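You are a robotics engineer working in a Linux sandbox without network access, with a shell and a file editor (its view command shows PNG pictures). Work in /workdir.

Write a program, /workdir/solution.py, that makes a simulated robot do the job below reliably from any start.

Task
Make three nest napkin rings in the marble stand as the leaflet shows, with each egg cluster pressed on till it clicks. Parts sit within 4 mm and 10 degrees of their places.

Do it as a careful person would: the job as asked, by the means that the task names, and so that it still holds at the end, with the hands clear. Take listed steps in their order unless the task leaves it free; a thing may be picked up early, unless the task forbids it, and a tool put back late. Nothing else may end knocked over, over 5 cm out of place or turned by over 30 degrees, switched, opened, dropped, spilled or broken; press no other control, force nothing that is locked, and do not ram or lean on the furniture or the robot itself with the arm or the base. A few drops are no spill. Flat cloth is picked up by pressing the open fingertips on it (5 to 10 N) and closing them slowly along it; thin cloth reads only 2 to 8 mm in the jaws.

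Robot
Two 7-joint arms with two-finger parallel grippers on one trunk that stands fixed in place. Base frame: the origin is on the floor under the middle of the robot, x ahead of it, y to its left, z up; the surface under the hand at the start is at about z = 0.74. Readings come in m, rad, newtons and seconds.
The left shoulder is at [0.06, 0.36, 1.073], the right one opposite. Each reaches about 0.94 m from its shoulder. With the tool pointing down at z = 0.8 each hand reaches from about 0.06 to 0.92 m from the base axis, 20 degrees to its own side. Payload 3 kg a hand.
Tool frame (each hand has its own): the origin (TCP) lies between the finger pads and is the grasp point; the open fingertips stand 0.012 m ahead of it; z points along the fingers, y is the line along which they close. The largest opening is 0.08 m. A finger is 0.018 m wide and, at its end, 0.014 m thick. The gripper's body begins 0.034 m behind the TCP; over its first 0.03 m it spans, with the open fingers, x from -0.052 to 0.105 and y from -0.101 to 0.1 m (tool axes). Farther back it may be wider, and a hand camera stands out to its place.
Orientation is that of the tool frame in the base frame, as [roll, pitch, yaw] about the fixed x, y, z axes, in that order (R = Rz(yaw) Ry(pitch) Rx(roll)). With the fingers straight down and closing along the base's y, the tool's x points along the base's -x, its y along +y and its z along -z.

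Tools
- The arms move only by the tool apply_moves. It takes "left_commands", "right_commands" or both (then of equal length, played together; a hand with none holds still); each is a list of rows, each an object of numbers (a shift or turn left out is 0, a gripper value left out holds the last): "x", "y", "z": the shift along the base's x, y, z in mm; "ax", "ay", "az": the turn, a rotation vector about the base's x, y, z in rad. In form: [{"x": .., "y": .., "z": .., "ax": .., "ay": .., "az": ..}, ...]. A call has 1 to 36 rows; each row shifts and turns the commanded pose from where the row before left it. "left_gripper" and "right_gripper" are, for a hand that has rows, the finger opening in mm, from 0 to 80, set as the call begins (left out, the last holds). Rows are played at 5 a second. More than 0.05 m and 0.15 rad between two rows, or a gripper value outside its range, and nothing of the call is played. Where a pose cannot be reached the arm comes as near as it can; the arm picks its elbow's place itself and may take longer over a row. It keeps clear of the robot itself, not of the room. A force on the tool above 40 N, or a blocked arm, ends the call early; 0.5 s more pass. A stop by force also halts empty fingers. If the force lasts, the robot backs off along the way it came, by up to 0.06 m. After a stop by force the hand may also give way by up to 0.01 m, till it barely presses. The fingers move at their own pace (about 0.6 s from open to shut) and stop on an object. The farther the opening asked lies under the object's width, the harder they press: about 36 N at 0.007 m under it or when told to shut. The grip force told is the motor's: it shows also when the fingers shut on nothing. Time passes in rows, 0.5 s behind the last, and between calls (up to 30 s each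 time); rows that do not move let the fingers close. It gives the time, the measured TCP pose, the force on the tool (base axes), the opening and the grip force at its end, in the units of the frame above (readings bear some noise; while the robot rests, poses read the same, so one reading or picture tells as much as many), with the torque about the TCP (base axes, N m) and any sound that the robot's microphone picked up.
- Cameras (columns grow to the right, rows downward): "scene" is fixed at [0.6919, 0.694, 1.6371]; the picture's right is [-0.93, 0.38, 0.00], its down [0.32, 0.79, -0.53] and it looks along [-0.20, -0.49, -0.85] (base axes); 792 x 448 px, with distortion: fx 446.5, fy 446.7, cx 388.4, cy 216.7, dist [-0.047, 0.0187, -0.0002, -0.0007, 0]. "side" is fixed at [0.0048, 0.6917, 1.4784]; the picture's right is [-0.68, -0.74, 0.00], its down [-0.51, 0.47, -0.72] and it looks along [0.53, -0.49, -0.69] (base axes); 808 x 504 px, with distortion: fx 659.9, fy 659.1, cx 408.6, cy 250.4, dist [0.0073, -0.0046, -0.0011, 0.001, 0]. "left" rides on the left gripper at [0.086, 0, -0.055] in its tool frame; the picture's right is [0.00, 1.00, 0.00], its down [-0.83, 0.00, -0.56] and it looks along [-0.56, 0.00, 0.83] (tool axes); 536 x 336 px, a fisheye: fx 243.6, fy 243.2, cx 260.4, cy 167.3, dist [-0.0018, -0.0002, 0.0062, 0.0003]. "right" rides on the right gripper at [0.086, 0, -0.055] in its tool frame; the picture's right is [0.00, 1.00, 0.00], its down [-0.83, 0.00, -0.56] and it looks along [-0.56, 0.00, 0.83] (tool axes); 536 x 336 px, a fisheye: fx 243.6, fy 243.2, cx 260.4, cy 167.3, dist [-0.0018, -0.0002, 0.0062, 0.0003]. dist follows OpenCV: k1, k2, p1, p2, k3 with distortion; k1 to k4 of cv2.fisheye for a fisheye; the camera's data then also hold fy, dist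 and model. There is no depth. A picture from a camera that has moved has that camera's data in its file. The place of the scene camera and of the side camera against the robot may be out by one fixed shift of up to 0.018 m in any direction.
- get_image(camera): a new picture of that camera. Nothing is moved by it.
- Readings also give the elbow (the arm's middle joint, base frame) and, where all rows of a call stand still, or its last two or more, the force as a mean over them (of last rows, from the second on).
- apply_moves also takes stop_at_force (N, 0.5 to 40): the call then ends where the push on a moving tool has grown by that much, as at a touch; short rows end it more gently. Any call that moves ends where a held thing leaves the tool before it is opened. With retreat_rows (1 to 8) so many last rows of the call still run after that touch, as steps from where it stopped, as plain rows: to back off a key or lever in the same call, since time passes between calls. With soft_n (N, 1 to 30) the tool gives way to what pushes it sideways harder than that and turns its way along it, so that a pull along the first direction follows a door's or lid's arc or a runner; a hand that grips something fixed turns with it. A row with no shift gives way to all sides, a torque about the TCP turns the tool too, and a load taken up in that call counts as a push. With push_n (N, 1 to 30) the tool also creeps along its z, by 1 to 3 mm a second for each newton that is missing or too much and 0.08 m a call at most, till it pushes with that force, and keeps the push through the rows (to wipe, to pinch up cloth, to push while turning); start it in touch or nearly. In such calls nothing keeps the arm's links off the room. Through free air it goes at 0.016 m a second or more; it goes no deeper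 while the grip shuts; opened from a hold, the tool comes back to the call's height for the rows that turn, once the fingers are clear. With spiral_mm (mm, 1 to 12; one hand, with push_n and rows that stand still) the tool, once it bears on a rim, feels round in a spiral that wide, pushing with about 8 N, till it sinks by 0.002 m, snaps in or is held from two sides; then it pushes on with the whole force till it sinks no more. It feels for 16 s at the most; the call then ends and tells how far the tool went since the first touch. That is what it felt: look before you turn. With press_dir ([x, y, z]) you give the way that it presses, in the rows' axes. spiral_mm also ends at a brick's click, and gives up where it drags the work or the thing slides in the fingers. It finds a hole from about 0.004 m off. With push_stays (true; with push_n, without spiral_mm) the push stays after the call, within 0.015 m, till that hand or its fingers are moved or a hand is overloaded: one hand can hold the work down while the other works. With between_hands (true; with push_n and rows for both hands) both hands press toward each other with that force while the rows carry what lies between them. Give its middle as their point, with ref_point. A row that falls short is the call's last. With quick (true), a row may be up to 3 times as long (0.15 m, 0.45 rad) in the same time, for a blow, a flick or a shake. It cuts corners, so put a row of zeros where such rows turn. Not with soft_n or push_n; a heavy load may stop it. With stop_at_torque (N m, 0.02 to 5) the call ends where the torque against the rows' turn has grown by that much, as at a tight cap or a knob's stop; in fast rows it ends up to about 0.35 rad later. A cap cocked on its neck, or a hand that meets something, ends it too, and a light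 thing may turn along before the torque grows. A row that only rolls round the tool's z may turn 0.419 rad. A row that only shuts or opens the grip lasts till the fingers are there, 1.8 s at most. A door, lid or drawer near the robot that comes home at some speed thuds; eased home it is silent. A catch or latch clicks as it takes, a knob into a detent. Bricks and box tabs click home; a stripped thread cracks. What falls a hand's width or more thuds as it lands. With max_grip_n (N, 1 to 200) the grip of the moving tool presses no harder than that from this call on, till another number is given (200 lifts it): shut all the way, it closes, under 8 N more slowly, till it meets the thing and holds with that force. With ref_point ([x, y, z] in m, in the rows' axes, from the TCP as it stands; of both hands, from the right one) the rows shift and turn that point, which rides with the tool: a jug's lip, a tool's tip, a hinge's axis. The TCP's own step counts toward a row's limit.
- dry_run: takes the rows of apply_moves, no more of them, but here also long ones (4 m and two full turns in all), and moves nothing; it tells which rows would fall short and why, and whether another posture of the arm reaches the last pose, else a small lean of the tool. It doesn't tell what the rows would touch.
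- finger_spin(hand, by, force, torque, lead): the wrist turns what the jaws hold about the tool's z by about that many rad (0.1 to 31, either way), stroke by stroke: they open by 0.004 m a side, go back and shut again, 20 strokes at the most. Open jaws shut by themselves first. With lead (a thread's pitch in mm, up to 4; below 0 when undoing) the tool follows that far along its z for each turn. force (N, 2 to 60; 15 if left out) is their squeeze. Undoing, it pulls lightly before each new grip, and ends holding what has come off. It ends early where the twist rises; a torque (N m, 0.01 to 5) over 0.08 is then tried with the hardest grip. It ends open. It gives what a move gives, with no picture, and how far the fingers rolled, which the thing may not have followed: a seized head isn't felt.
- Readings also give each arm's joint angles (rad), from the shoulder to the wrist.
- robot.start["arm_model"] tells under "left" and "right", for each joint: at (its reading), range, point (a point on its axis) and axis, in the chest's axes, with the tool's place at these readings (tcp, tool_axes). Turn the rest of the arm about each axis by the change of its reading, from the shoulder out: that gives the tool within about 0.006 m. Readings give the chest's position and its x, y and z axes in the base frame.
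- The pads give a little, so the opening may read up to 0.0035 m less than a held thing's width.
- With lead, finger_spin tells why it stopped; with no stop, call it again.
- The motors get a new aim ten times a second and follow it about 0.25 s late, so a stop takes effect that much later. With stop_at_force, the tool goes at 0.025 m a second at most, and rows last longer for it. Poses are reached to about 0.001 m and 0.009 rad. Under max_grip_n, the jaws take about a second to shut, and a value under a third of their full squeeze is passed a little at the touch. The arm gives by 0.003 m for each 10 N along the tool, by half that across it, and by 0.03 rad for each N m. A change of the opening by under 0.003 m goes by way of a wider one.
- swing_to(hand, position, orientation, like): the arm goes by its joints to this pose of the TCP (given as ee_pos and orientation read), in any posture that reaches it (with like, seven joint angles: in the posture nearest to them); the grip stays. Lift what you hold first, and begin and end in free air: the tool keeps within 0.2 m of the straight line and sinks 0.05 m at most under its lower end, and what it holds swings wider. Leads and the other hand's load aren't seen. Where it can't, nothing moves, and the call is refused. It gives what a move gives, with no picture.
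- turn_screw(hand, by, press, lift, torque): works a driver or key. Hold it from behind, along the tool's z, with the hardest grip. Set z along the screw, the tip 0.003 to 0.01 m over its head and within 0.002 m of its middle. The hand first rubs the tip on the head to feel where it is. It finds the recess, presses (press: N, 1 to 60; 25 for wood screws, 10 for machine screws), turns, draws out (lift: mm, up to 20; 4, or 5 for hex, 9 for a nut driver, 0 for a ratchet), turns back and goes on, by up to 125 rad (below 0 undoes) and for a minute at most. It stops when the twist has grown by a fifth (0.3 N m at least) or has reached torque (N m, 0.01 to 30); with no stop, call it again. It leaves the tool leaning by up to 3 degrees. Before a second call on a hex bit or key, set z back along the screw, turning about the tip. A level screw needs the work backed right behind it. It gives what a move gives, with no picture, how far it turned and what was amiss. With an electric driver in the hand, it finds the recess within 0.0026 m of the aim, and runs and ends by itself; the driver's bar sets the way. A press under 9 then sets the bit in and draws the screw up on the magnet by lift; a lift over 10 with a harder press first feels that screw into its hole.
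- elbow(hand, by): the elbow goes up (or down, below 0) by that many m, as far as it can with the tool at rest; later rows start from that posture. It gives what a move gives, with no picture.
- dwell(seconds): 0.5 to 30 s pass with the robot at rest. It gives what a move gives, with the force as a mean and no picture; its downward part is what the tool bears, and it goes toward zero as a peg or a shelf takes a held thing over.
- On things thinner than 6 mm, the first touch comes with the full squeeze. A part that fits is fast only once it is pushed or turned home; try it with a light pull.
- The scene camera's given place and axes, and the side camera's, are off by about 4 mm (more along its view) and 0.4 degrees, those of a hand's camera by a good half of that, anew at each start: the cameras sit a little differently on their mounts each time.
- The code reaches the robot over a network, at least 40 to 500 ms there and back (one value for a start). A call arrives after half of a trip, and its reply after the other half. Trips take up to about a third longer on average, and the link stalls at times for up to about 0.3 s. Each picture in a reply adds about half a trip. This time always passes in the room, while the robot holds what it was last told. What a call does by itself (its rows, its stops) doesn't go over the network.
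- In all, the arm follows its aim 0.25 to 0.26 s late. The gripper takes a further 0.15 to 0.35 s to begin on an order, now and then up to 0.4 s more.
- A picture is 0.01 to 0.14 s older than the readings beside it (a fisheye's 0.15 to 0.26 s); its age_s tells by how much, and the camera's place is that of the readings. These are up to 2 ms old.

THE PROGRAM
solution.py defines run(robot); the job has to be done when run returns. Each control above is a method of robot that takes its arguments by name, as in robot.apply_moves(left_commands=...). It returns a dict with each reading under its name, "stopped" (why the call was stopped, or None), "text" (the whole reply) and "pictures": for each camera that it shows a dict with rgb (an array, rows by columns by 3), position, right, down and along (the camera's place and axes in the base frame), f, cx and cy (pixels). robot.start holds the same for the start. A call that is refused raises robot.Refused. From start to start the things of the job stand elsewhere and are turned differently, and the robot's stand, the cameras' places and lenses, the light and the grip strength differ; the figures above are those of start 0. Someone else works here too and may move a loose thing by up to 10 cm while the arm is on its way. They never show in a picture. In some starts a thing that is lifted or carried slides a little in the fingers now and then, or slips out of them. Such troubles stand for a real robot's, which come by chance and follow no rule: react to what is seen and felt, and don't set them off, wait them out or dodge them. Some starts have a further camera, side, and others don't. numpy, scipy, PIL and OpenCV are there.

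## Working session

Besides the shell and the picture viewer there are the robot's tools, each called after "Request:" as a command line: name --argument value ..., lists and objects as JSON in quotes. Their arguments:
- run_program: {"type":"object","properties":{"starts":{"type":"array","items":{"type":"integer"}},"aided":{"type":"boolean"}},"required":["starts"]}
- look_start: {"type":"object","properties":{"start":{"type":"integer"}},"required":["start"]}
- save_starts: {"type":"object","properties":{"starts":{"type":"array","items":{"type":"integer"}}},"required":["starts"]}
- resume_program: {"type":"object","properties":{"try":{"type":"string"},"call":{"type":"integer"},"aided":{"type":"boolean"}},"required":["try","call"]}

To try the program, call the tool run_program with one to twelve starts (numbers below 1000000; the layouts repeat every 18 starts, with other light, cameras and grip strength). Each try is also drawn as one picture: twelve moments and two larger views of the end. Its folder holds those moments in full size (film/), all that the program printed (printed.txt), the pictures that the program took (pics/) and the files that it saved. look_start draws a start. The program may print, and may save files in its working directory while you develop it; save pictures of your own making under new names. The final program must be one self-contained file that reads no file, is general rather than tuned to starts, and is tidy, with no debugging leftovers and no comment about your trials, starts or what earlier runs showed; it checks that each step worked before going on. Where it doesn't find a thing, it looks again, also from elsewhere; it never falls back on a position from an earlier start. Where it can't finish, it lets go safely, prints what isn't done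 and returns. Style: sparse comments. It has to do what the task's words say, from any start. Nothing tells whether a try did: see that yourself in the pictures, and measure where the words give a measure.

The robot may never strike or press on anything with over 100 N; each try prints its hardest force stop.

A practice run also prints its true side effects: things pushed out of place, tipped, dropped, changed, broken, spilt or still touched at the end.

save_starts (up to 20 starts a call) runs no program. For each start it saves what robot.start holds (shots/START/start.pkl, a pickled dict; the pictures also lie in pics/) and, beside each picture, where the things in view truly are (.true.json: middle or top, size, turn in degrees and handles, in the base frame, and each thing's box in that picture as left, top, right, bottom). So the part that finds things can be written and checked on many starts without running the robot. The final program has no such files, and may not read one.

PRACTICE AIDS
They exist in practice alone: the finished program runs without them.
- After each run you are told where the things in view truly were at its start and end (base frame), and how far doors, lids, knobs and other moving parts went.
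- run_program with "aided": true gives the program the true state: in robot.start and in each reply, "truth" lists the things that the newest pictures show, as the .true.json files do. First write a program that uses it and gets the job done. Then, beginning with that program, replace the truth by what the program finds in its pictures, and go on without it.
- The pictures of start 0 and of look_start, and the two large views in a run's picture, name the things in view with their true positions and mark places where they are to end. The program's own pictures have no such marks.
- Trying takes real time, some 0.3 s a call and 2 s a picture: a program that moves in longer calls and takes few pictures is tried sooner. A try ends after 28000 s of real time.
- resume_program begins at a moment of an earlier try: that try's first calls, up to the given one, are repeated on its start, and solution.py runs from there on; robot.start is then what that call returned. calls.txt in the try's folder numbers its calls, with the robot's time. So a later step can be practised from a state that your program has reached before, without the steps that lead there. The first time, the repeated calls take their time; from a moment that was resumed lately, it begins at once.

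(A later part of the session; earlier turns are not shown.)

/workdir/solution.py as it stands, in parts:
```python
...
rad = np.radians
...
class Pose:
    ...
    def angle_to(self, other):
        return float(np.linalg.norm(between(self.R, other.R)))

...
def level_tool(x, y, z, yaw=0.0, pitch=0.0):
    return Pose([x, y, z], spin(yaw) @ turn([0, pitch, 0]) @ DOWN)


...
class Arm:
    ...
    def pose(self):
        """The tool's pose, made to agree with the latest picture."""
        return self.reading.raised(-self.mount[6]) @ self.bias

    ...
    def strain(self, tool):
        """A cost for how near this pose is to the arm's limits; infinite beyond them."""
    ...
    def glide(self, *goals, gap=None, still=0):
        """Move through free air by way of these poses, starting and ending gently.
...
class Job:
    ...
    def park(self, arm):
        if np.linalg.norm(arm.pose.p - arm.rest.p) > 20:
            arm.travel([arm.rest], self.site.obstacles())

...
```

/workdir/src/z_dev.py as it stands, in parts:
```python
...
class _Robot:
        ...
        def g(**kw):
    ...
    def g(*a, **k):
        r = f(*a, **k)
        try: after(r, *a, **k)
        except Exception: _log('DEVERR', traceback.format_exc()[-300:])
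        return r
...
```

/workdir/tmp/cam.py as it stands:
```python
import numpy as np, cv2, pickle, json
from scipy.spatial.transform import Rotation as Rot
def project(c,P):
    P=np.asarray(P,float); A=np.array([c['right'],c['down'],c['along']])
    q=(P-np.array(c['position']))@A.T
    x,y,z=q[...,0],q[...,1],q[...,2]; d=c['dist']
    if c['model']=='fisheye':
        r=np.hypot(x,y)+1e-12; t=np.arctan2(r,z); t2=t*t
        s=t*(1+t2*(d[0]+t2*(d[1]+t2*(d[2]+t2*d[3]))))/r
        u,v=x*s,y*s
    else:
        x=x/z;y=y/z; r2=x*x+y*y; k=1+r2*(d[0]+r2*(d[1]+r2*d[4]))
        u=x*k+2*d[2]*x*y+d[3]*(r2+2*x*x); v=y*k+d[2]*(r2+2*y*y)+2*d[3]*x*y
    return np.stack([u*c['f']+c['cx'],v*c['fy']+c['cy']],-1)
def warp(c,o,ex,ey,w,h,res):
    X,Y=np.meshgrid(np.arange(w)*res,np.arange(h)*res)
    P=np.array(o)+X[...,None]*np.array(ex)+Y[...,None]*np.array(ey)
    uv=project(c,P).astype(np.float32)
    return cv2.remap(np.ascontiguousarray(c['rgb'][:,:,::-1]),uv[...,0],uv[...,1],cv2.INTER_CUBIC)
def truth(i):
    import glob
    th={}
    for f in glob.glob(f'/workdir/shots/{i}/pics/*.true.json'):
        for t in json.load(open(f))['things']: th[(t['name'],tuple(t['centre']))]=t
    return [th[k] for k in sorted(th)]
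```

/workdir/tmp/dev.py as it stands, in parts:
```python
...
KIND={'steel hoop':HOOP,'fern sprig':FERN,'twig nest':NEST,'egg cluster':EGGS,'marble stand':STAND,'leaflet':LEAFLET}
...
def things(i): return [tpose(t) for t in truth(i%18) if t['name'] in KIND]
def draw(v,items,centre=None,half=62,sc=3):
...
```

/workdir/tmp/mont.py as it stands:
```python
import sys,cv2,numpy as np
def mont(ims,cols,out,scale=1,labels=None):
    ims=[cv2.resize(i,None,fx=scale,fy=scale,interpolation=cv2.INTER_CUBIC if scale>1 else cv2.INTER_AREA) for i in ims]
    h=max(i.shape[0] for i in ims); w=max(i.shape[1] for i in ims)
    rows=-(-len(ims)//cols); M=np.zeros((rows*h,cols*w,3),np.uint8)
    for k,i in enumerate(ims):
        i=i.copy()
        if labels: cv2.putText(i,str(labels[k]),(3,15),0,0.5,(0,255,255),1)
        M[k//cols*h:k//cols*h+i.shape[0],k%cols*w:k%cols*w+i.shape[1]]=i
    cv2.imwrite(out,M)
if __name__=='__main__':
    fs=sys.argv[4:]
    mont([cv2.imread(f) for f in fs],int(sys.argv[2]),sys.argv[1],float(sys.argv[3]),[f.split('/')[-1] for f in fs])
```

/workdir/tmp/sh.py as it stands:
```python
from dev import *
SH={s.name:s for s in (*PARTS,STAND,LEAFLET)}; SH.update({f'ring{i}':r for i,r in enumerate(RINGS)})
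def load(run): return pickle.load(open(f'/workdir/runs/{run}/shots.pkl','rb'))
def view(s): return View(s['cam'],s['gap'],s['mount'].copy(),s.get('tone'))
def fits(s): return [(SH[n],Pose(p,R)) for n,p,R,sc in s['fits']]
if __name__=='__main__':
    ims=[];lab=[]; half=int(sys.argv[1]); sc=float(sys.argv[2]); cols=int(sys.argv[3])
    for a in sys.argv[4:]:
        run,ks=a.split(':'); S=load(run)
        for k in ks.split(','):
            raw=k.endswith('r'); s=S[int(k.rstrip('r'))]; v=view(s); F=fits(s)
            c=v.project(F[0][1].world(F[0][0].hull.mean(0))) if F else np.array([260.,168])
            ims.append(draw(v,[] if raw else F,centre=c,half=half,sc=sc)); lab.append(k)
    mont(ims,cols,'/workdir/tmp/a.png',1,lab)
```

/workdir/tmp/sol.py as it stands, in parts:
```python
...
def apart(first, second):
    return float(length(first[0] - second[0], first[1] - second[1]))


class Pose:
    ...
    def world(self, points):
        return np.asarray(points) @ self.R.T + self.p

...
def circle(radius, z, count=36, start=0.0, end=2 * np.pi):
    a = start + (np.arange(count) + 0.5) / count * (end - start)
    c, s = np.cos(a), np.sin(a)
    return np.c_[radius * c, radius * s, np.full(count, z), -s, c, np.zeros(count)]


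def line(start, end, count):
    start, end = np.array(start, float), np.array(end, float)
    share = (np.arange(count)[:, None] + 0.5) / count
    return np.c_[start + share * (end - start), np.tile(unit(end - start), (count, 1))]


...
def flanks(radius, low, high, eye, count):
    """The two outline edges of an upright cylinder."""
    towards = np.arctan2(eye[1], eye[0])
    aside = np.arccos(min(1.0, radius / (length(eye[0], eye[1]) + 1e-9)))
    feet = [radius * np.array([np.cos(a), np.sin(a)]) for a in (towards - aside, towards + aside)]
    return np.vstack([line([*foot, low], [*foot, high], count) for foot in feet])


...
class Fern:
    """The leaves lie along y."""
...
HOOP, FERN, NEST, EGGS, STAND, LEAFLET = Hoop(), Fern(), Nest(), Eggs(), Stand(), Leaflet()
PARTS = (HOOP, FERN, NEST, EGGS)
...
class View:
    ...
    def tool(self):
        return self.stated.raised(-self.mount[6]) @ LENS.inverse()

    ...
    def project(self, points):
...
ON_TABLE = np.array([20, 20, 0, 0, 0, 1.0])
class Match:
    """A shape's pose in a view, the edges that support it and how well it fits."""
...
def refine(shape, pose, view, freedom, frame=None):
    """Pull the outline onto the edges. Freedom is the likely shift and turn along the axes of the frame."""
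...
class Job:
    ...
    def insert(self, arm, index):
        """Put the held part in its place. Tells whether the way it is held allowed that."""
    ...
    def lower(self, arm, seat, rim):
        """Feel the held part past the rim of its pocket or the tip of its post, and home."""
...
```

```bash
cd /workdir && for r in 19 20 21; do echo == $r; grep -B7 "SETBACK the .* slipped" runs/016_start$r/log.txt | cut -c1-210; done; echo; grep -n "SETBACK\|site stand\|STRAY" runs/016_start20/log.txt | cut -c1-170 | head -40
```

```text
== 19
[40 96s] look 11 left [581.9 181.2  93.8] yaw -82.0 tilt 0.0 bias [-0.4 -0.1 -0.2] [-0.   0.1 -0. ]
[40 96s] fit hoop [582.9 185.1   0. ] yaw 97.4 tilt 0.0 off [ 2.8  2.  -0. ] rot [ 0.  -0.   0.7] score 0.53 e 0.59 c 0.63 n 134
[41 99s]     l 3 [1.4 3.1 0. ] {} -> [583.6 185.1 833.5] gap 45.8 F [-0.5, 0.0, 0.5]  
[42 103s]     l 17 [  0.    0.  -49.5] {'stop_at_force': 4} -> [582.7 185.3 785.1] gap 45.8 F [0.2, 0.4, -0.1]  
[43 106s]     l 7 [0. 0. 0.] {'max_grip_n': 20, 'left_gripper': 0.0} -> [582.7 185.3 785.2] gap 21.7 F [-0.4, 0.0, -0.2]  
[44 108s]     l 3 [ 0.  0. 12.] {} -> [582.8 185.4 797.3] gap 22.1 F [0.0, -0.5, -0.7]  
[45 112s]     l 14 [167.4 -25.4  28.2] {} -> [735.1 163.2 822.3] gap 0.0 F [0.2, -0.2, -0.1] stopped in row 12 (left hand): the held thing left the tool; the commanded pose is now the measured one 
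[45 112s] SETBACK the hoop slipped out of the fingers
== 20
[84 179s] look 19 left [424.5  24.   93.1] yaw -97.3 tilt 0.1 bias [-0.4 -0.4 -0.1] [0. 0. 0.]
[84 179s] fit hoop [424.9  24.3   0. ] yaw -98.3 tilt 0.0 off [-0.7  0.  -0. ] rot [-0.   0.   0.7] score 0.68 e 0.68 c 0.83 n 132
[85 181s]     l 3 [ 0.4 -0.4  0. ] {} -> [424.7  24.6 835.5] gap 46.2 F [-0.9, -0.7, -1.0]  
[86 185s]     l 17 [  0.    0.  -49.7] {'stop_at_force': 4} -> [424.8  24.8 785.5] gap 46.2 F [0.7, 0.4, 0.1]  
[87 187s]     l 7 [0. 0. 0.] {'max_grip_n': 20, 'left_gripper': 0.0} -> [424.8  24.9 785.4] gap 21.4 F [-0.1, 0.7, -0.5]  
[88 189s]     l 3 [ 0.  0. 12.] {} -> [424.1  24.5 797.2] gap 21.4 F [0.1, -0.9, -0.8]  
[89 192s]     l 18 [201.1 108.2  28.1] {} -> [530.3  72.9 798.5] gap 0.3 F [0.8, 1.4, 0.8] stopped in row 10 (left hand): the held thing left the tool; the commanded pose is now the measured one 
[89 192s] SETBACK the hoop slipped out of the fingers
== 21
[184 378s] look 40 left [464.9 -99.2  56. ] yaw -99.8 tilt 0.1 bias [ 0.   0.1 -0. ] [-0.1  0.1  0. ]
[184 378s] fit nest [464.8 -98.9   0. ] yaw 0.0 tilt 0.0 off [ 0.7 -0.4  0. ] rot [0. 0. 0.] score 0.61 e 0.61 c 0.75 n 132
[185 379s]     l 3 [-0.2  0.1  0. ] {} -> [464.8 -99.2 797.3] gap 70.2 F [-0.3, 0.1, -0.3]  
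[186 382s]     l 14 [  0.    0.  -41.6] {'stop_at_force': 4} -> [465.2 -99.2 755.8] gap 70.2 F [-0.2, 0.6, 0.1]  
[187 385s]     l 7 [0. 0. 0.] {'max_grip_n': 20, 'left_gripper': 0.0} -> [464.5 -98.4 755.8] gap 50.2 F [-0.2, -0.3, 0.5]  
[188 387s]     l 3 [ 0.  0. 12.] {} -> [465.1 -98.9 767.6] gap 50.2 F [0.5, 0.5, 0.0]  
[189 390s]     l 15 [104.1 143.3  78. ] {} -> [550.4  32.1 842.1] gap 21.7 F [-0.1, 1.0, -0.5] stopped in row 15 (left hand): the held thing left the tool; the commanded pose is now the measured one 
[189 390s] SETBACK the nest slipped out of the fingers

19:[18 33s] site stand [578.8 222.7   0. ] yaw -75.8 tilt 0.0 leaflet [802.9 232.4   0. ] yaw -0.2 tilt 0.0 
119:[89 192s] SETBACK the hoop slipped out of the fingers
141:[111 238s] site stand [578.  223.5   0. ] yaw -75.6 tilt 0.0 leaflet [803.1 235.4   0. ] yaw 0.0 tilt 0.0 
151:[111 238s] SETBACK no hoop was found within reach
170:[130 281s] site stand [578.4 223.5   0. ] yaw -75.7 tilt 0.0 leaflet [802.2 241.2   0. ] yaw -0.0 tilt 0.0 
206:[154 334s] STRAY f:d27,h89,t180,y42,z0 34 39
258:[193 419s] SETBACK the fern didn't stay in its place
279:[217 467s] site stand [578.  223.6   0. ] yaw -75.6 tilt 0.0 leaflet [802.6 226.9   0. ] yaw 0.1 tilt 0.0 
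317:[239 524s] SETBACK the fern didn't stay in its place
338:[263 571s] site stand [577.3 223.8   0. ] yaw -75.1 tilt 0.0 leaflet [802.8 235.3   0. ] yaw -0.0 tilt 0.0 
345:[263 571s] SETBACK no fern was found within reach
364:[283 616s] site stand [577.5 223.7   0. ] yaw -75.2 tilt 0.0 leaflet [801.9 240.9   0. ] yaw -0.1 tilt 0.0 
398:[312 679s] STRAY n:d3,h101,t0,y73,z0 72 77
404:[316 686s] SETBACK the nest is no longer where it was
426:[338 733s] site stand [576.9 223.5   0. ] yaw -75.1 tilt 0.0 leaflet [801.8 234.9   0. ] yaw -0.2 tilt 0.0 
504:[393 868s] SETBACK the nest didn't stay in its place
524:[414 908s] site stand [577.  223.7   0. ] yaw -75.1 tilt 0.0 leaflet [802.2 235.2   0. ] yaw -0.0 tilt 0.0 
544:[425 936s] SETBACK the stand is no longer where it was
565:[447 982s] site stand [622.9 250.4   0. ] yaw -56.8 tilt 0.0 leaflet [799.5 233.2   0. ] yaw 1.0 tilt 0.0 
600:[474 1043s] STRAY e:d48,h36,t94,y-64,z-2 112 117
631:[503 1105s] STRAY e:d21,h36,t11,y-22,z21 119 124
639:[508 1114s] SETBACK the fingers met something beside the nest
661:[532 1165s] site stand [622.1 250.3   0. ] yaw -56.7 tilt 0.0 leaflet [802.  241.3   0. ] yaw -0.1 tilt 0.0 
671:[536 1179s] SETBACK the nest is no longer where it was
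692:[557 1224s] site stand [622.1 250.8   0. ] yaw -56.8 tilt 0.0 leaflet [802.5 235.3   0. ] yaw -0.0 tilt 0.0 
703:[560 1238s] SETBACK the nest is no longer where it was
724:[582 1283s] site stand [623.2 250.6   0. ] yaw -56.8 tilt 0.0 leaflet [802.1 241.1   0. ] yaw -0.1 tilt 0.0 
735:[586 1296s] SETBACK no egg cluster was found within reach
756:[608 1342s] site stand [600.3 286.    0. ] yaw -56.8 tilt 0.0 leaflet [801.8 234.8   0. ] yaw -0.1 tilt 0.0 
763:[608 1342s] SETBACK no egg cluster was found within reach
782:[628 1388s] site stand [621.8 250.7   0. ] yaw -56.8 tilt 0.0 leaflet [802.5 235.3   0. ] yaw -0.0 tilt 0.0 
793:[632 1405s] SETBACK no egg cluster was found within reach
814:[655 1452s] site stand [623.  250.9   0. ] yaw -56.8 tilt 0.0 leaflet [802.1 241.1   0. ] yaw -0.1 tilt 0.0 
838:[675 1495s] site stand [622.  250.2   0. ] yaw -56.9 tilt 0.0 leaflet [802.4 235.1   0. ] yaw -0.1 tilt 0.0 
```

```bash
cd /workdir && sed -n '/^\[1[0-9][0-9] /,/^\[262 /p' runs/016_start18/log.txt | grep -v '^\[[0-9]* [0-9]*s\]     \|^      ' | cut -c1-190 | head -70
```

```text
[105 261s] look 21 right [ 645.1 -134.8  220.7] yaw 17.0 tilt 0.2 bias [-1.1  1.2  0.3] [-0.  -0.   0.1]
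[107 265s] look 22 right [ 384.4 -134.7  220.2] yaw 17.1 tilt 17.0 bias [-1.   1.1  0.4] [ 0.  -0.1  0.1]
[112 276s] look 23 left [383.9 165.1 219.8] yaw 17.1 tilt 17.0 bias [ 0.1 -0.  -0.3] [ 0. -0.  0.]
[115 280s] look 24 left [610.  165.  220.6] yaw 17.1 tilt 0.0 bias [-0.1  0.1 -0.3] [ 0. -0.  0.]
[118 286s] look 25 left [610.2 464.5 220.3] yaw 17.1 tilt 0.0 bias [-0.2 -0.6 -0.1] [ 0.1 -0.   0.1]
[120 290s] look 26 left [384.5 465.5 220.7] yaw 17.4 tilt 17.4 bias [ 0.1 -0.5 -0.2] [-0. -0.  0.]
[122 294s] site stand [422.2 309.2   0. ] yaw -19.4 tilt 0.0 leaflet [819.7 242.8   0. ] yaw 3.1 tilt 0.0 
[122 294s] CHOOSE fern [521.1 526.7   0. ] yaw 7.9 tilt 0.0 left  [521.1 526.7  13.5] yaw -82.1 tilt 0.0
[126 309s] look 27 left [521.2 526.7  56.2] yaw -82.2 tilt 0.0 bias [-0.8 -0.1 -0.3] [-0.1  0.   0. ]
[126 309s] fit fern [520.2 527.2   0. ] yaw 7.9 tilt 0.0 off [ 0.6 -0.8  0. ] rot [ 0.  0. -0.] score 0.69 e 0.69 c 1.00 n 68
[130 319s] SETBACK there is no free spot for the fern
[137 367s] look 28 right [ 644.9 -204.6  220.8] yaw -17.0 tilt 0.1 bias [-0.5  1.5  0.1] [ 0. -0.  0.]
[139 370s] look 29 right [ 385.2 -205.5  219.5] yaw -17.3 tilt 16.9 bias [-0.7  1.6  0.3] [ 0.   0.  -0.1]
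[144 382s] look 30 left [384.   94.9 219.7] yaw -17.1 tilt 17.2 bias [-0.2  0.1 -0.3] [-0. -0. -0.]
[147 386s] look 31 left [609.9  95.1 220.6] yaw -17.3 tilt 0.0 bias [-0.5 -0.2 -0.3] [ 0.  -0.1  0. ]
[150 391s] look 32 left [610.2 395.  219.9] yaw -17.3 tilt 0.0 bias [-0.3 -0.5 -0.4] [ 0.  -0.1  0. ]
[152 395s] look 33 left [384.7 395.1 220. ] yaw -17.2 tilt 17.1 bias [ 0.1 -0.5 -0.2] [0.1 0.  0.1]
[154 400s] site stand [422.1 308.8   0. ] yaw -19.3 tilt 0.0 leaflet [820.7 241.2   0. ] yaw 3.0 tilt 0.0 
[154 400s] CHOOSE fern [519.8 527.6   0. ] yaw 8.1 tilt 0.0 left  [519.8 527.6  13.5] yaw -81.9 tilt 0.0
[158 414s] look 34 left [519.8 526.3  55.2] yaw -82.0 tilt 0.2 bias [-0.7 -0.2 -0.1] [0. 0. 0.]
[158 414s] fit fern [520.2 527.4   0. ] yaw 8.1 tilt 0.0 off [-0.3  0.3 -0. ] rot [ 0.  -0.  -0.1] score 0.65 e 0.65 c 1.00 n 68
[162 424s] SETBACK there is no free spot for the fern
[169 472s] look 35 right [ 680.5 -170.8  219.9] yaw -0.1 tilt 0.0 bias [-0.8  1.6  0.4] [ 0.  0. -0.]
[171 475s] look 36 right [ 420.2 -170.6  220.3] yaw -0.1 tilt 0.0 bias [-1.3  1.2  0.4] [ 0.  0. -0.]
[176 487s] look 37 left [419.6 129.9 219.9] yaw 0.1 tilt 0.1 bias [-0.2  0.  -0.4] [ 0.  0. -0.]
[179 492s] look 38 left [644.9 129.5 219. ] yaw 0.1 tilt 0.1 bias [-0.4 -0.3 -0.2] [-0. -0. -0.]
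[182 497s] look 39 left [645.3 430.8 220.5] yaw 0.1 tilt 0.1 bias [-0.4 -0.3 -0.5] [-0. -0. -0.]
[184 500s] look 40 left [419.8 430.1 219.7] yaw 0.1 tilt 0.1 bias [-0.2 -0.2 -0.4] [-0.  0. -0.]
[186 504s] site stand [422.2 308.7   0. ] yaw -19.5 tilt 0.0 leaflet [817.  239.4   0. ] yaw 4.8 tilt 0.0 
[186 504s] CHOOSE fern [520.2 527.2   0. ] yaw 7.7 tilt 0.0 left  [520.2 527.2  13.5] yaw -82.3 tilt 0.0
[190 520s] look 41 left [520.1 527.5  55.2] yaw -82.2 tilt 0.1 bias [-0.7 -0.3 -0.3] [-0.1 -0.   0. ]
[190 520s] fit fern [520.5 527.5   0. ] yaw 7.9 tilt 0.0 off [ 0.2  0.3 -0. ] rot [-0.  -0.  -0.2] score 0.74 e 0.74 c 1.00 n 68
[196 535s] look 42 left [445.1 300.8 116.3] yaw -109.3 tilt 0.3 bias [-0.5  0.1 -0.1] [0. 0. 0.]
[196 535s] fit fern [445.  300.9 103.3] yaw -18.4 tilt 0.9 off [ 0.1 -0.1 -0.1] rot [-0.   0.6 -0.9] score 0.65 e 0.65 c 0.74 n 37
[196 535s] fit ring1 [424.2 307.6   0. ] yaw -19.8 tilt 0.0 off [-0.3  2.2  0. ] rot [-0.  -0.   0.2] score 0.63 e 0.63 c 1.00 n 123
[199 544s] LOWER fern True [-0.3 -0.6 -0.5]
[202 548s] look 43 left [424.  307.2 115.9] yaw -110.5 tilt 0.4 bias [-0.8 -0.2 -0.1] [-0.  -0.   0.1]
[202 548s] fit fern [423.7 306.9  58.6] yaw -19.6 tilt 0.0 off [-0.9 -0.2  0. ] rot [ 0.  -0.   0.1] score 0.48 e 0.48 c 0.71 n 68
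[202 548s] CHOOSE fern [725.7 409.8   0. ] yaw 49.2 tilt 0.0 left  [725.7 409.8  13.5] yaw -40.8 tilt 0.0
[205 554s] look 44 left [725.5 409.6  55.1] yaw -41.0 tilt 0.0 bias [-0.5 -0.3 -0.3] [-0. -0.  0.]
[205 554s] fit fern [725.7 409.6   0. ] yaw 49.2 tilt 0.0 off [-0.2 -0.1  0. ] rot [-0.  -0.  -0.1] score 0.70 e 0.70 c 1.00 n 68
[211 570s] look 45 left [541.8 266.3 116.4] yaw -109.4 tilt 0.2 bias [-0.4  0.2  0. ] [ 0.  0. -0.]
[211 570s] fit fern [540.  261.5 100.2] yaw -21.8 tilt 2.5 off [-5.  -0.1  2.8] rot [0.1 2.7 2.4] score 0.75 e 0.75 c 0.73 n 40
[211 570s] fit ring1 [518.4 275.5   0. ] yaw -20.1 tilt 0.0 off [ 1.2 -0.4 -0. ] rot [0.  0.  0.5] score 0.64 e 0.64 c 0.96 n 137
[218 583s] LOWER fern False [-0.3  0.1 21.7]
[221 586s] look 46 left [496.9 288.5 118.9] yaw -107.5 tilt 2.8 bias [-0.4  0.2 -0.5] [-0.1  0.1 -0. ]
[221 586s] fit fern [494.9 282.8 102.9] yaw -17.4 tilt 0.3 off [-0.1 -0.1  0. ] rot [-0.1 -0.5 -2.5] score 0.73 e 0.73 c 0.75 n 40
[221 586s] fit ring1 [518.1 275.7   0. ] yaw -20.2 tilt 0.0 off [ 0.1 -0.4 -0. ] rot [0.  0.  0.7] score 0.60 e 0.60 c 0.96 n 140
[228 599s] LOWER fern False [ 0.  -0.  22.4]
[231 602s] look 47 left [542.8 273.7 118.2] yaw -110.0 tilt 2.3 bias [-0.5 -0.3 -0.2] [-0.  0. -0.]
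[231 602s] fit fern [540.6 268.3 102.1] yaw -22.4 tilt 0.0 off [-0.1  0.   0. ] rot [ 0.1 -0.4  2.6] score 0.71 e 0.71 c 0.72 n 39
[231 602s] fit ring1 [518.1 275.4   0. ] yaw -19.7 tilt 0.0 off [-0.2  0.1  0. ] rot [0.  0.  0.2] score 0.58 e 0.58 c 0.92 n 137
[238 615s] LOWER fern False [-0.3 -0.3 22.6]
[241 618s] look 48 left [498.  287.7 118.9] yaw -107.2 tilt 1.7 bias [-0.6  0.1 -0.2] [-0.1  0.  -0. ]
[241 618s] fit fern [496.  282.2 102.7] yaw -17.2 tilt 0.0 off [-0. -0.  0.] rot [-0.1 -0.3 -2.4] score 0.74 e 0.74 c 0.74 n 41
[241 618s] fit ring1 [518.4 275.7   0. ] yaw -20.1 tilt 0.0 off [ 0.4  0.2 -0. ] rot [0.  0.  0.6] score 0.55 e 0.55 c 0.95 n 136
[248 631s] LOWER fern False [ 0.1 -0.4 22.2]
[251 638s] look 49 left [501.6  80.2  51.1] yaw -109.6 tilt 1.5 bias [-0.8 -0.3 -0.1] [-0.1  0.   0. ]
[251 638s] fit fern [499.5  74.8  34.8] yaw -20.2 tilt 0.0 off [-0. -0.  0.] rot [ 0.  -0.4  0.5] score 0.68 e 0.68 c 0.79 n 42
[255 647s] PUT DOWN
[255 647s] CHOOSE fern [500.  75.   0.] yaw -19.6 tilt 0.0 left  [500.   75.   13.5] yaw -109.6 tilt 0.0
[258 650s] look 50 left [500.2  75.   55.8] yaw -109.4 tilt 0.2 bias [-0.3 -0.  -0.3] [-0.1  0.1  0. ]
[258 650s] fit fern [501.8  80.9   0. ] yaw -19.6 tilt 0.0 off [ 6.1 -0.2  0. ] rot [ 0.  -0.  -0.1] score 0.70 e 0.70 c 1.00 n 69
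```

```bash
cd /workdir
cat > tmp/st.py <<'E'
from sh import *
def strays():
    out=[]
    for run in sorted(os.path.basename(os.path.dirname(f)) for f in glob.glob('/workdir/runs/01[6-9]*/shots.pkl')):
        S=load(run)
        out+=[(run,S,s['stray']) for s in S if 'stray' in s]
    return out
import os
def centre(t): return np.array(t['centre'])*1000-[0,0,740]
if __name__=='__main__':
    ims=[];lab=[]
    for i,(run,S,d) in enumerate(strays()):
        if d['last']<=d['first']: continue
        v=view(S[d['first']]); ims.append(draw(v,[],centre=v.project(centre(d['truth'])),half=60,sc=1.6)); lab.append(f"{i} {d['tag'][0]} {d['tag'].split(',t')[1]}")
    mont(ims,8,'/workdir/tmp/a.png',1,lab); print(len(ims))
E
cd tmp && python st.py && cp a.png b.png && python sh.py 50 5 3 016_start18:42,45,45r,46,46r,49r
```

```text
40
```

View /workdir/tmp/b.png

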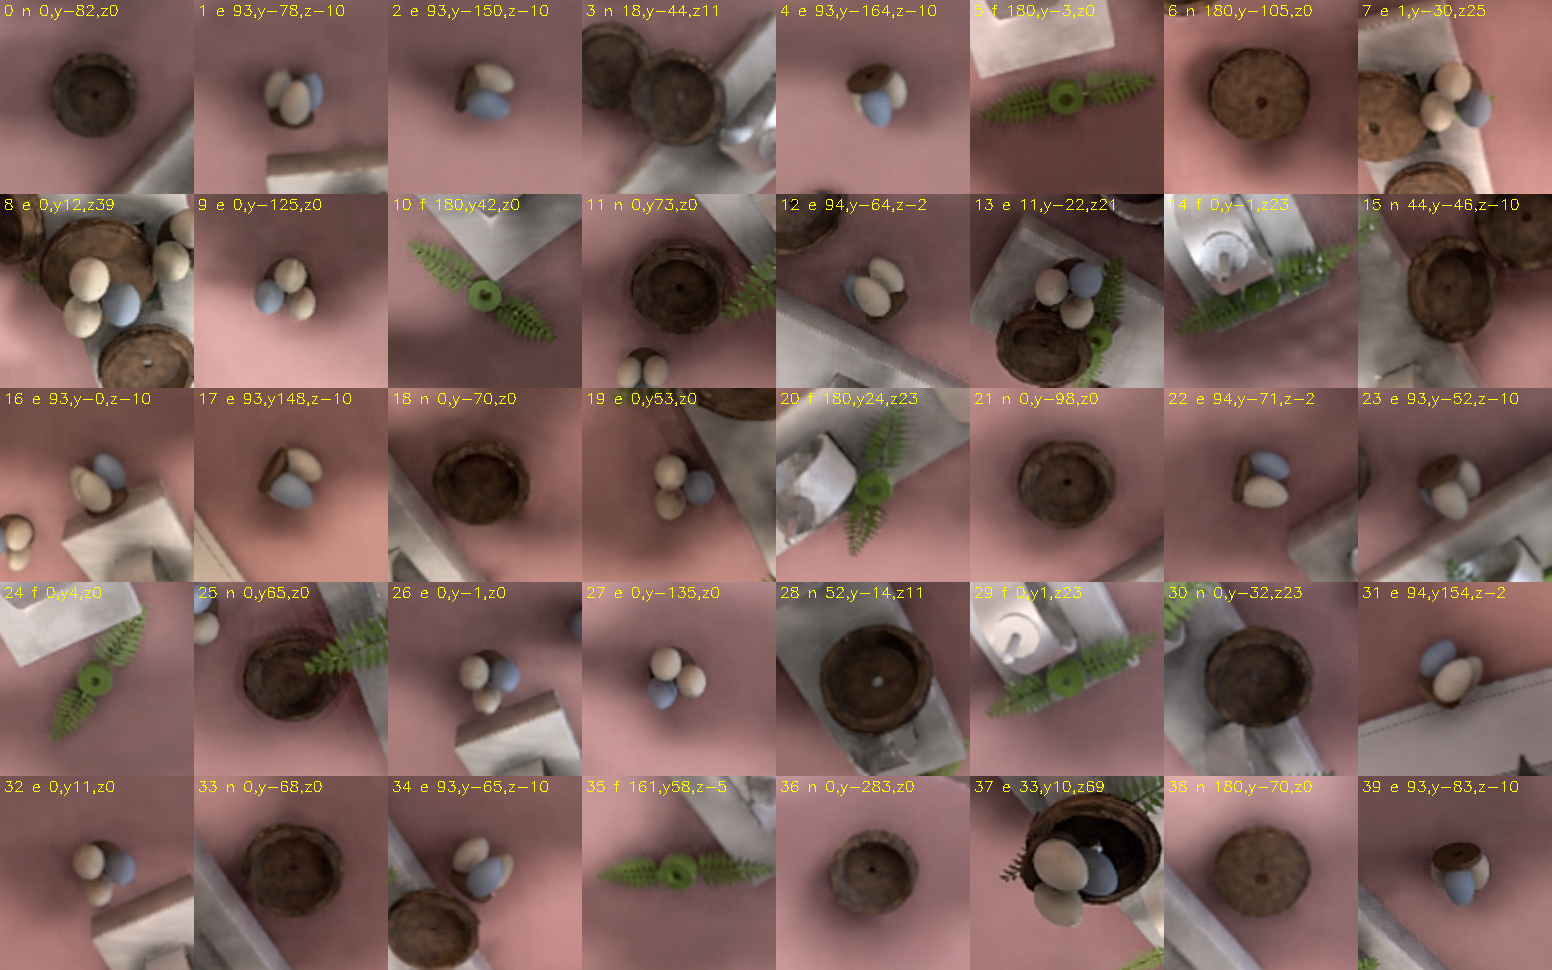

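View /workdir/tmp/a.png

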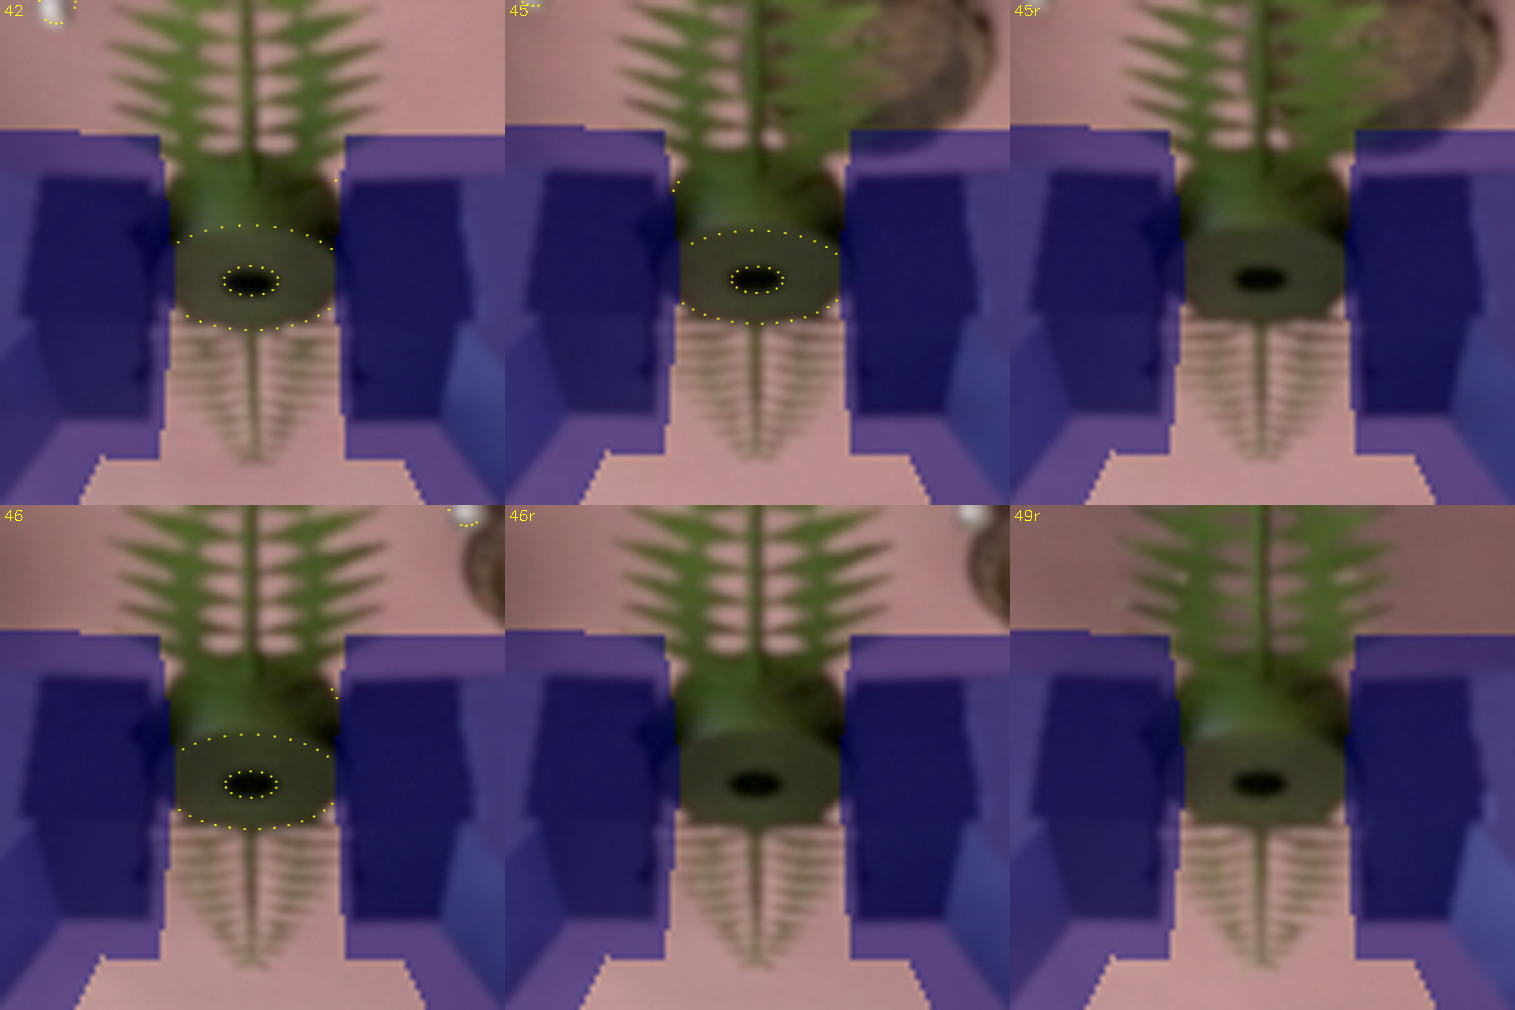

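```bash
cd /workdir && cat > tmp/t7.py <<'E'
from sh import *
import os,re
for f in sorted(glob.glob('/workdir/runs/01[0126]*/shots.pkl')):
    run=os.path.basename(os.path.dirname(f)); S=load(run)
    for k,s in enumerate(S):
        if not s['load'] or not s['fits'] or s['fits'][0][0]!=s['load']: continue
        v=view(s); g=v.tool@Pose(*s['held']); n,p,R,sc=s['fits'][0]; sh=SH[n]; m=Pose(p,R)
        c0=np.array([2.2 if sh is EGGS else 0,0,{HOOP:32.9,FERN:4.3,NEST:6.9,EGGS:12.7}[sh]])
        T=[np.array(t['centre'])*1000-[0,0,740] for t in s['truth'] if KIND.get(t['name']) is sh]
        if not T: continue
        c=min(T,key=lambda c:np.linalg.norm(c-g.world(c0))); t=[t for t in s['truth'] if KIND.get(t['name']) is sh and np.allclose(np.array(t['centre'])*1000-[0,0,740],c)][0]
        a=v.tool.R.T@(c-g.world(c0)); b=v.tool.R.T@(m.world(c0)-g.world(c0))
        if np.linalg.norm(a)>30: continue
        if np.linalg.norm(b)>1.3 or abs(t['tilt']-np.degrees(g.tilt))>4 or np.linalg.norm(a)>3.6: print(run[4:],k,n[:4],'true',a.round(1),t['tilt'],'fit',b.round(1),round(np.degrees(m.tilt)),round(sc,2))
E
cd tmp && python t7.py; python - <<'E'
import sys; sys.path.insert(0,'/workdir/tmp')
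from dev import *
for i in range(18):
    T=things(i); st=[p for s,p in T if s is STAND][0]
    P=[st.world([x,0,0]) for x in (-100,0,100)]
    print(i,st.p[:2],round(np.degrees(st.yaw)),'pocket',min(round(apart(p,[60,360])) for p in P),'part',min((round(apart(p.p,[60,360])),s.name) for s,p in T if s in PARTS))
E
```

```text
start19 12 hoop true [0.1 0.3 2.6] 1 fit [-0.5  0.5  3. ] 2 0.73
start19 35 fern true [ 0.5  0.  -0.5] 0 fit [-3.   0.  -1.9] 16 0.58
start19 36 fern true [3.5 0.8 1. ] 17 fit [ 0.3  0.  -0.1] 2 0.78
start19 41 nest true [-0.1  0.2  0. ] 0 fit [1.6 0.  0. ] 4 0.46
start26 27 fern true [ 0.6  0.2 -1.1] 0 fit [-3.9 -0.  -0.3] 16 0.62
start26 28 fern true [ 4.   0.4 -0.5] 16 fit [-0.1  0.  -0.1] 0 0.73
start28 23 fern true [-0.2 -0.3 -0.5] 1 fit [-2.2 -0.1  1.3] 3 0.66
start29 19 hoop true [-0.8 -0.1  2. ] 0 fit [-1.4 -0.2  3.1] 4 0.75
start33 12 hoop true [ 0.7 -0.6  1. ] 4 fit [-0.1  0.2  2.5] 2 0.65
start33 18 hoop true [-0.7 -0.3  2.2] 4 fit [-2.9  0.1  4.6] 10 0.68
start18 45 fern true [ 0.8 -0.  -0.8] 0 fit [-5.2 -0.1  2.8] 2 0.75
start18 46 fern true [ 5.3  0.3 -4.1] 3 fit [-0.  -0.1  0. ] 0 0.73
start18 47 fern true [ 5.1  0.6 -3.8] 3 fit [-0.  0.  0.] 0 0.71
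start18 48 fern true [ 6.   0.1 -4.2] 2 fit [-0. -0.  0.] 0 0.74
start18 49 fern true [ 5.6  0.6 -4. ] 2 fit [-0. -0.  0.] 0 0.68
start19 121 nest true [-3.6 -0.2 -0.4] 180 fit [ 0.1 -0.1 -0.1] 1 0.34
start20 54 fern true [ 3.8  0.2 -1.1] 178 fit [-6.   0.1  7.7] 8 0.52
0 [423. 309.] -20 pocket 270 part (367, 'hoop')
1 [707.  64.] -101 pocket 695 part (513, 'hoop')
2 [578. 223.] 104 pocket 495 part (295, 'fern')
3 [589.  57.] -87 pocket 562 part (377, 'hoop')
4 [604. 135.] 11 pocket 508 part (514, 'hoop')
5 [601. 101.] -90 pocket 564 part (410, 'hoop')
6 [624. 121.] -87 pocket 576 part (351, 'fern')
7 [585. 180.] -78 pocket 511 part (324, 'fern')
8 [605.  50.] -90 pocket 584 part (365, 'fern')
9 [590. 350.] 88 pocket 530 part (361, 'fern')
10 [605. 200.] -90 pocket 548 part (392, 'hoop')
11 [481. 198.] 167 pocket 352 part (298, 'fern')
12 [649. 195.] -88 pocket 589 part (348, 'fern')
13 [615. 206.] 169 pocket 476 part (329, 'fern')
14 [621.  56.] -96 pocket 607 part (330, 'fern')
15 [586. 279.] -74 pocket 499 part (369, 'hoop')
16 [498. 130.] 0 pocket 409 part (491, 'fern')
17 [667. 194.] -91 pocket 612 part (515, 'fern')
```

```bash
cd /workdir && cat > tmp/t8.py <<'E'
from sh import *
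import os
H=[];G=[]
for f in sorted(glob.glob('/workdir/runs/01[01]*/shots.pkl')):
    run=os.path.basename(os.path.dirname(f)); S=load(run)
    for k,s in enumerate(S):
        if not s['fits'] or s['fits'][0][0]!='fern' or len(s['fits'])>2: continue
        v=view(s)
        if s['load']=='fern': H.append((v,v.tool@Pose(*s['held'])))
        elif v.tool.p[2]<70: G.append((v,Pose(*s['fits'][0][1:3])))
print(len(H),len(G))
def ev(rt,rh,rb,h=8.6):
    Fern.outline=lambda self,eye: np.vstack([circle(rt,h), circle(rb, 0), circle(rh, h, 14), flanks(8.5, 1, h - 1, eye, 4)])
    out=[]
    for L,fr in ((H,1),(G,0)):
        sc=[];d=[]
        for v,g in L:
            p=refine(FERN,g,v,np.array([0.5,0.3,0.5,0.003,0.003,0.]),v.tool) if fr else refine(FERN,g,v,ON_TABLE*[1,1,1,1,1,0])
            sc.append(Match(FERN,p,v).edge); d.append(v.tool.R.T@(p.p-g.p))
        out+=[np.mean(sc).round(3),np.min(sc).round(2),np.mean(d,0),np.std(d,0)]
    print(rt,rh,rb,h,*out)
for rt in (8.5,8.2,7.9,7.6,7.3): ev(rt,2.4,8.5)
for rh in (2.2,2.6): ev(7.9,rh,8.5)
for rb in (8.2,7.9): ev(7.9,2.4,rb)
for h in (8.2,9.0): ev(7.9,2.4,8.5,h)
E
cd tmp && python t8.py
```

```text
46 47
8.5 2.4 8.5 8.6 0.596 0.38 [-0.16  0.01 -0.09] [0.18 0.15 0.26] 0.649 0.04 [ 0. -0. -0.] [0.02 0.02 0.  ]
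8.2 2.4 8.5 8.6 0.637 0.42 [-0.08  0.01 -0.09] [0.19 0.15 0.27] 0.652 0.04 [0.01 0.02 0.  ] [0.13 0.12 0.01]
7.9 2.4 8.5 8.6 0.663 0.41 [ 0.    0.02 -0.12] [0.19 0.13 0.25] 0.635 0.04 [ 0. -0.  0.] [0.23 0.21 0.02]
7.6 2.4 8.5 8.6 0.665 0.44 [-0.02  0.02 -0.17] [0.17 0.11 0.23] 0.591 0.04 [-0.07  0.    0.  ] [0.37 0.29 0.02]
7.3 2.4 8.5 8.6 0.62 0.39 [-0.06  0.02 -0.2 ] [0.17 0.12 0.22] 0.54 0.03 [-0.14 -0.05  0.  ] [0.41 0.3  0.02]
7.9 2.2 8.5 8.6 0.655 0.42 [ 0.02  0.02 -0.12] [0.19 0.11 0.25] 0.636 0.04 [-0.02 -0.    0.  ] [0.17 0.15 0.01]
7.9 2.6 8.5 8.6 0.663 0.44 [-0.    0.02 -0.1 ] [0.18 0.1  0.25] 0.627 0.04 [0.02 0.02 0.01] [0.35 0.24 0.04]
7.9 2.4 8.2 8.6 0.668 0.42 [ 0.04  0.01 -0.13] [0.19 0.12 0.25] 0.635 0.04 [ 0.07 -0.04  0.01] [0.25 0.22 0.03]
7.9 2.4 7.9 8.6 0.638 0.38 [ 0.02  0.01 -0.13] [0.19 0.12 0.25] 0.638 0.04 [ 0.05 -0.06  0.01] [0.27 0.22 0.03]
7.9 2.4 8.5 8.2 0.635 0.17 [-0.15  0.01 -0.37] [0.19 0.12 0.26] 0.631 0.04 [-0.29 -0.    0.01] [0.25 0.2  0.03]
7.9 2.4 8.5 9.0 0.664 0.45 [0.16 0.02 0.13] [0.18 0.14 0.26] 0.635 0.04 [0.28 0.01 0.  ] [0.23 0.2  0.02]
```

```bash
cd /workdir && grep -n "look 1[2-3] \|LOWER hoop\|CHOOSE hoop" runs/016_start18/log.txt | cut -c1-160 | head; cat > tmp/reach_tail.py <<'E'

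def run(robot):
    job=Job(robot); arm=job.arms[1]; last={}
    job.park(job.arms[0])
    def show(tag,goal):
        print(tag, goal.p, 'err', (arm.pose.p-goal.p).round(1), round(np.degrees(arm.pose.angle_to(goal)),1), np.round(arm.joints,2).tolist(), [l[:120] for l in arm.text.split('\n') if l.strip() and not l.startswith(('left_','right_','chest','clock','truth','stopped','left joints','right joints'))][:2])
    for x,y,z,yaw,pitch in [(400,342,110,-110,0),(360,342,110,-110,0),(329,342,110,-110,0),(329,342,72,-110,0),(300,342,72,-110,0),(270,342,72,-110,0),(400,342,110,0,0),(329,342,72,0,0),(329,342,72,70,0),(329,342,30,70,0),(280,342,30,0,20),(260,342,30,0,20)]:
        goal=level_tool(x,y,z,rad(yaw),rad(pitch))
        try: arm.glide(goal)
        except Setback as e: print(e)
        show(f"{yaw} {pitch} {arm.strain(goal):.1f}",goal)
    arm.glide(level_tool(420,342,200)); arm.glide(level_tool(330,600,300))
    arm=job.arms[0]
    for x,y,z,yaw,pitch in [(450,100,150,70,0),(329,250,120,70,0),(329,342,120,70,0),(329,342,72,70,0),(329,342,120,160,0)]:
        goal=level_tool(x,y,z,rad(yaw),rad(pitch))
        try: arm.glide(goal)
        except Setback as e: print(e)
        show(f"R {yaw} {pitch}",goal)
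E
cat src/[a-y]_*.py tmp/reach_tail.py > solution.py
```

```text
32:[19 35s] CHOOSE hoop [645.3 515.1   0. ] yaw -36.7 tilt 0.0 left  [647.4 513.5  46.5] yaw -36.7 tilt 22.0
60:[47 105s] look 12 left [344.6 358.8  87.2] yaw -19.8 tilt 22.1 bias [-0.3 -0.3 -0.2] [ 0.  -0.1 -0. ]
67:[51 114s] LOWER hoop True [ 0.7 -0.2 -0.3]
70:[54 118s] look 13 left [332.2 340.3 102.7] yaw -19.8 tilt 23.5 bias [-0.2 -0.2 -0. ] [-0.1  0.   0. ]
72:[54 118s] CHOOSE hoop [400.  506.5   0. ] yaw 60.4 tilt 0.0 left  [400.  506.5  44. ] yaw 60.4 tilt 0.0
92:[70 155s] LOWER hoop True [ 0.5 -0.4 -0.6]
97:[73 159s] CHOOSE hoop [585.3 536.9   0. ] yaw -95.4 tilt 0.0 left  [585.3 536.9  44. ] yaw -95.4 tilt 0.0
116:[89 195s] LOWER hoop True [ 0.8 -0.  -0.1]
```

Request:
run_program --starts '[22]' --aided true

```text
start 22: the program ran to its end; ended at 70 s after 31 calls; force stops 0; side effects: none; picture: runs/017_start22/film.png
truly, at the start (base frame, m): marble stand middle [0.604, 0.135, 0.751], turned 11.0 degrees; steel hoop middle [0.471, -0.003, 0.773], turned 28.0 degrees; fern sprig middle [0.803, 0.427, 0.744], turned 4.0 degrees; twig nest middle [0.772, -0.051, 0.747], turned -127.0 degrees; steel hoop middle [0.56, 0.243, 0.773], turned 149.0 degrees; fern sprig middle [0.722, 0.427, 0.744], turned 28.0 degrees; twig nest middle [0.605, 0.011, 0.747], turned -99.0 degrees; steel hoop middle [0.758, 0.335, 0.773], turned -160.0 degrees; fern sprig middle [0.569, 0.518, 0.744], turned -165.0 degrees; twig nest middle [0.528, -0.193, 0.747], turned 51.0 degrees; egg cluster middle [0.423, -0.064, 0.753], turned 117.0 degrees; egg cluster middle [0.88, -0.166, 0.753], turned 123.0 degrees; egg cluster middle [0.689, -0.287, 0.753], turned 160.0 degrees;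 leaflet middle [0.945, 0.141, 0.873], turned -92.0 degrees
truly, at the end (base frame, m): marble stand middle [0.604, 0.135, 0.751], turned 11.0 degrees; steel hoop middle [0.471, -0.003, 0.773], turned 28.0 degrees; fern sprig middle [0.803, 0.427, 0.744], turned 4.0 degrees; twig nest middle [0.772, -0.051, 0.747], turned -127.0 degrees; steel hoop middle [0.56, 0.243, 0.773], turned 149.0 degrees; fern sprig middle [0.722, 0.427, 0.744], turned 28.0 degrees; twig nest middle [0.605, 0.011, 0.747], turned -99.0 degrees; steel hoop middle [0.758, 0.335, 0.773], turned -160.0 degrees; fern sprig middle [0.569, 0.518, 0.744], turned -165.0 degrees; twig nest middle [0.528, -0.193, 0.747], turned 51.0 degrees; egg cluster middle [0.423, -0.064, 0.753], turned 117.0 degrees; egg cluster middle [0.88, -0.166, 0.753], turned 123.0 degrees; egg cluster middle [0.689, -0.287, 0.753], turned 160.0 degrees
-110 0 3.1 [400. 342. 110.] err [-0.2  0.1 -0.1] 0.1 [0.2, -0.09, -0.16, 2.91, -0.05, 0.32, -1.83] []
-110 0 inf [360. 342. 110.] err [0.5 0.5 0.5] 0.3 [0.25, -0.2, -0.24, 3.03, -0.17, 0.3, -1.75] []
-110 0 inf [329. 342. 110.] err [11.1  0.1 -0.6] 0.2 [0.88, -0.4, -1.1, 3.03, -0.91, 0.46, -1.26] ["left hand out of reach, approached as far as the arm can: row 3 (row 3: the arm would meet the robot's body; short by 0."]
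-110 0 inf [329. 342.  72.] err [ 9.7  0.9 33.8] 0.1 [0.9, -0.39, -1.14, 3.03, -0.93, 0.44, -1.25] ["left hand out of reach, approached as far as the arm can: row 2 (row 2: the arm would meet the robot's body; short by 0."]
-110 0 inf [300. 342.  72.] err [38.8  0.7 33.9] 0.1 [0.9, -0.39, -1.14, 3.03, -0.93, 0.44, -1.25] ["left hand out of reach, approached as far as the arm can: row 1 (row 1: the arm would meet the robot's body; short by 0."]
-110 0 inf [270. 342.  72.] err [68.7  0.7 33.9] 0.1 [0.9, -0.39, -1.14, 3.03, -0.93, 0.44, -1.25] ["left hand out of reach, approached as far as the arm can: row 1 (row 1: the arm would meet the robot's body; short by 0."]
0 0 2.9 [400. 342. 110.] err [ 0.5  0.4 -0.9] 0.2 [0.55, -0.1, -0.54, 2.91, -0.16, 0.33, 0.16] []
0 0 inf [329. 342.  72.] err [ 0.1 -0.5 -0.7] 0.1 [-1.16, -0.17, 1.54, 3.03, 0.99, 0.21, -0.6] []
70 0 inf [329. 342.  72.] err [ 0.1 -0.4 -0.5] 0.4 [-1.2, -0.38, 1.66, 2.99, 1.28, 0.39, 0.44] []
70 0 inf [329. 342.  30.] err [ 0.4  0.5 -0.2] 0.3 [-1.61, -0.51, 2.13, 2.88, 1.62, 0.42, 0.18] []
0 20 inf [280. 342.  30.] err [ 0.2 -0.2 -0.3] 0.3 [-1.9, -0.26, 2.21, 2.96, 0.73, 0.48, -0.44] []
0 20 inf [260. 342.  30.] err [ 0.9  0.1 -0.4] 0.3 [-1.87, -0.22, 2.2, 3.02, 0.74, 0.44, -0.43] []
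R 70 0 [450. 100. 150.] err [0.1 0.8 0.4] 0.2 [0.55, 0.43, 0.33, 2.01, -0.21, 0.73, -0.22] []
R 70 0 [329. 250. 120.] err [-0.8 -0.4 -0.2] 0.3 [0.85, 0.65, 0.34, 1.74, -0.29, 0.8, 0.11] []
R 70 0 [329. 342. 120.] err [ 0.1 -0.7  0.2] 0.2 [0.98, 0.92, 0.33, 1.26, -0.3, 1.01, 0.12] []
R 70 0 [329. 342.  72.] err [0.2 0.9 0.1] 0.2 [0.99, 1.0, 0.31, 1.23, -0.31, 0.95, 0.13] []
R 160 0 [329. 342. 120.] err [ 0.7  0.2 -0.1] 0.4 [0.92, 0.95, 0.43, 1.24, -0.4, 1.04, -1.4] []
```

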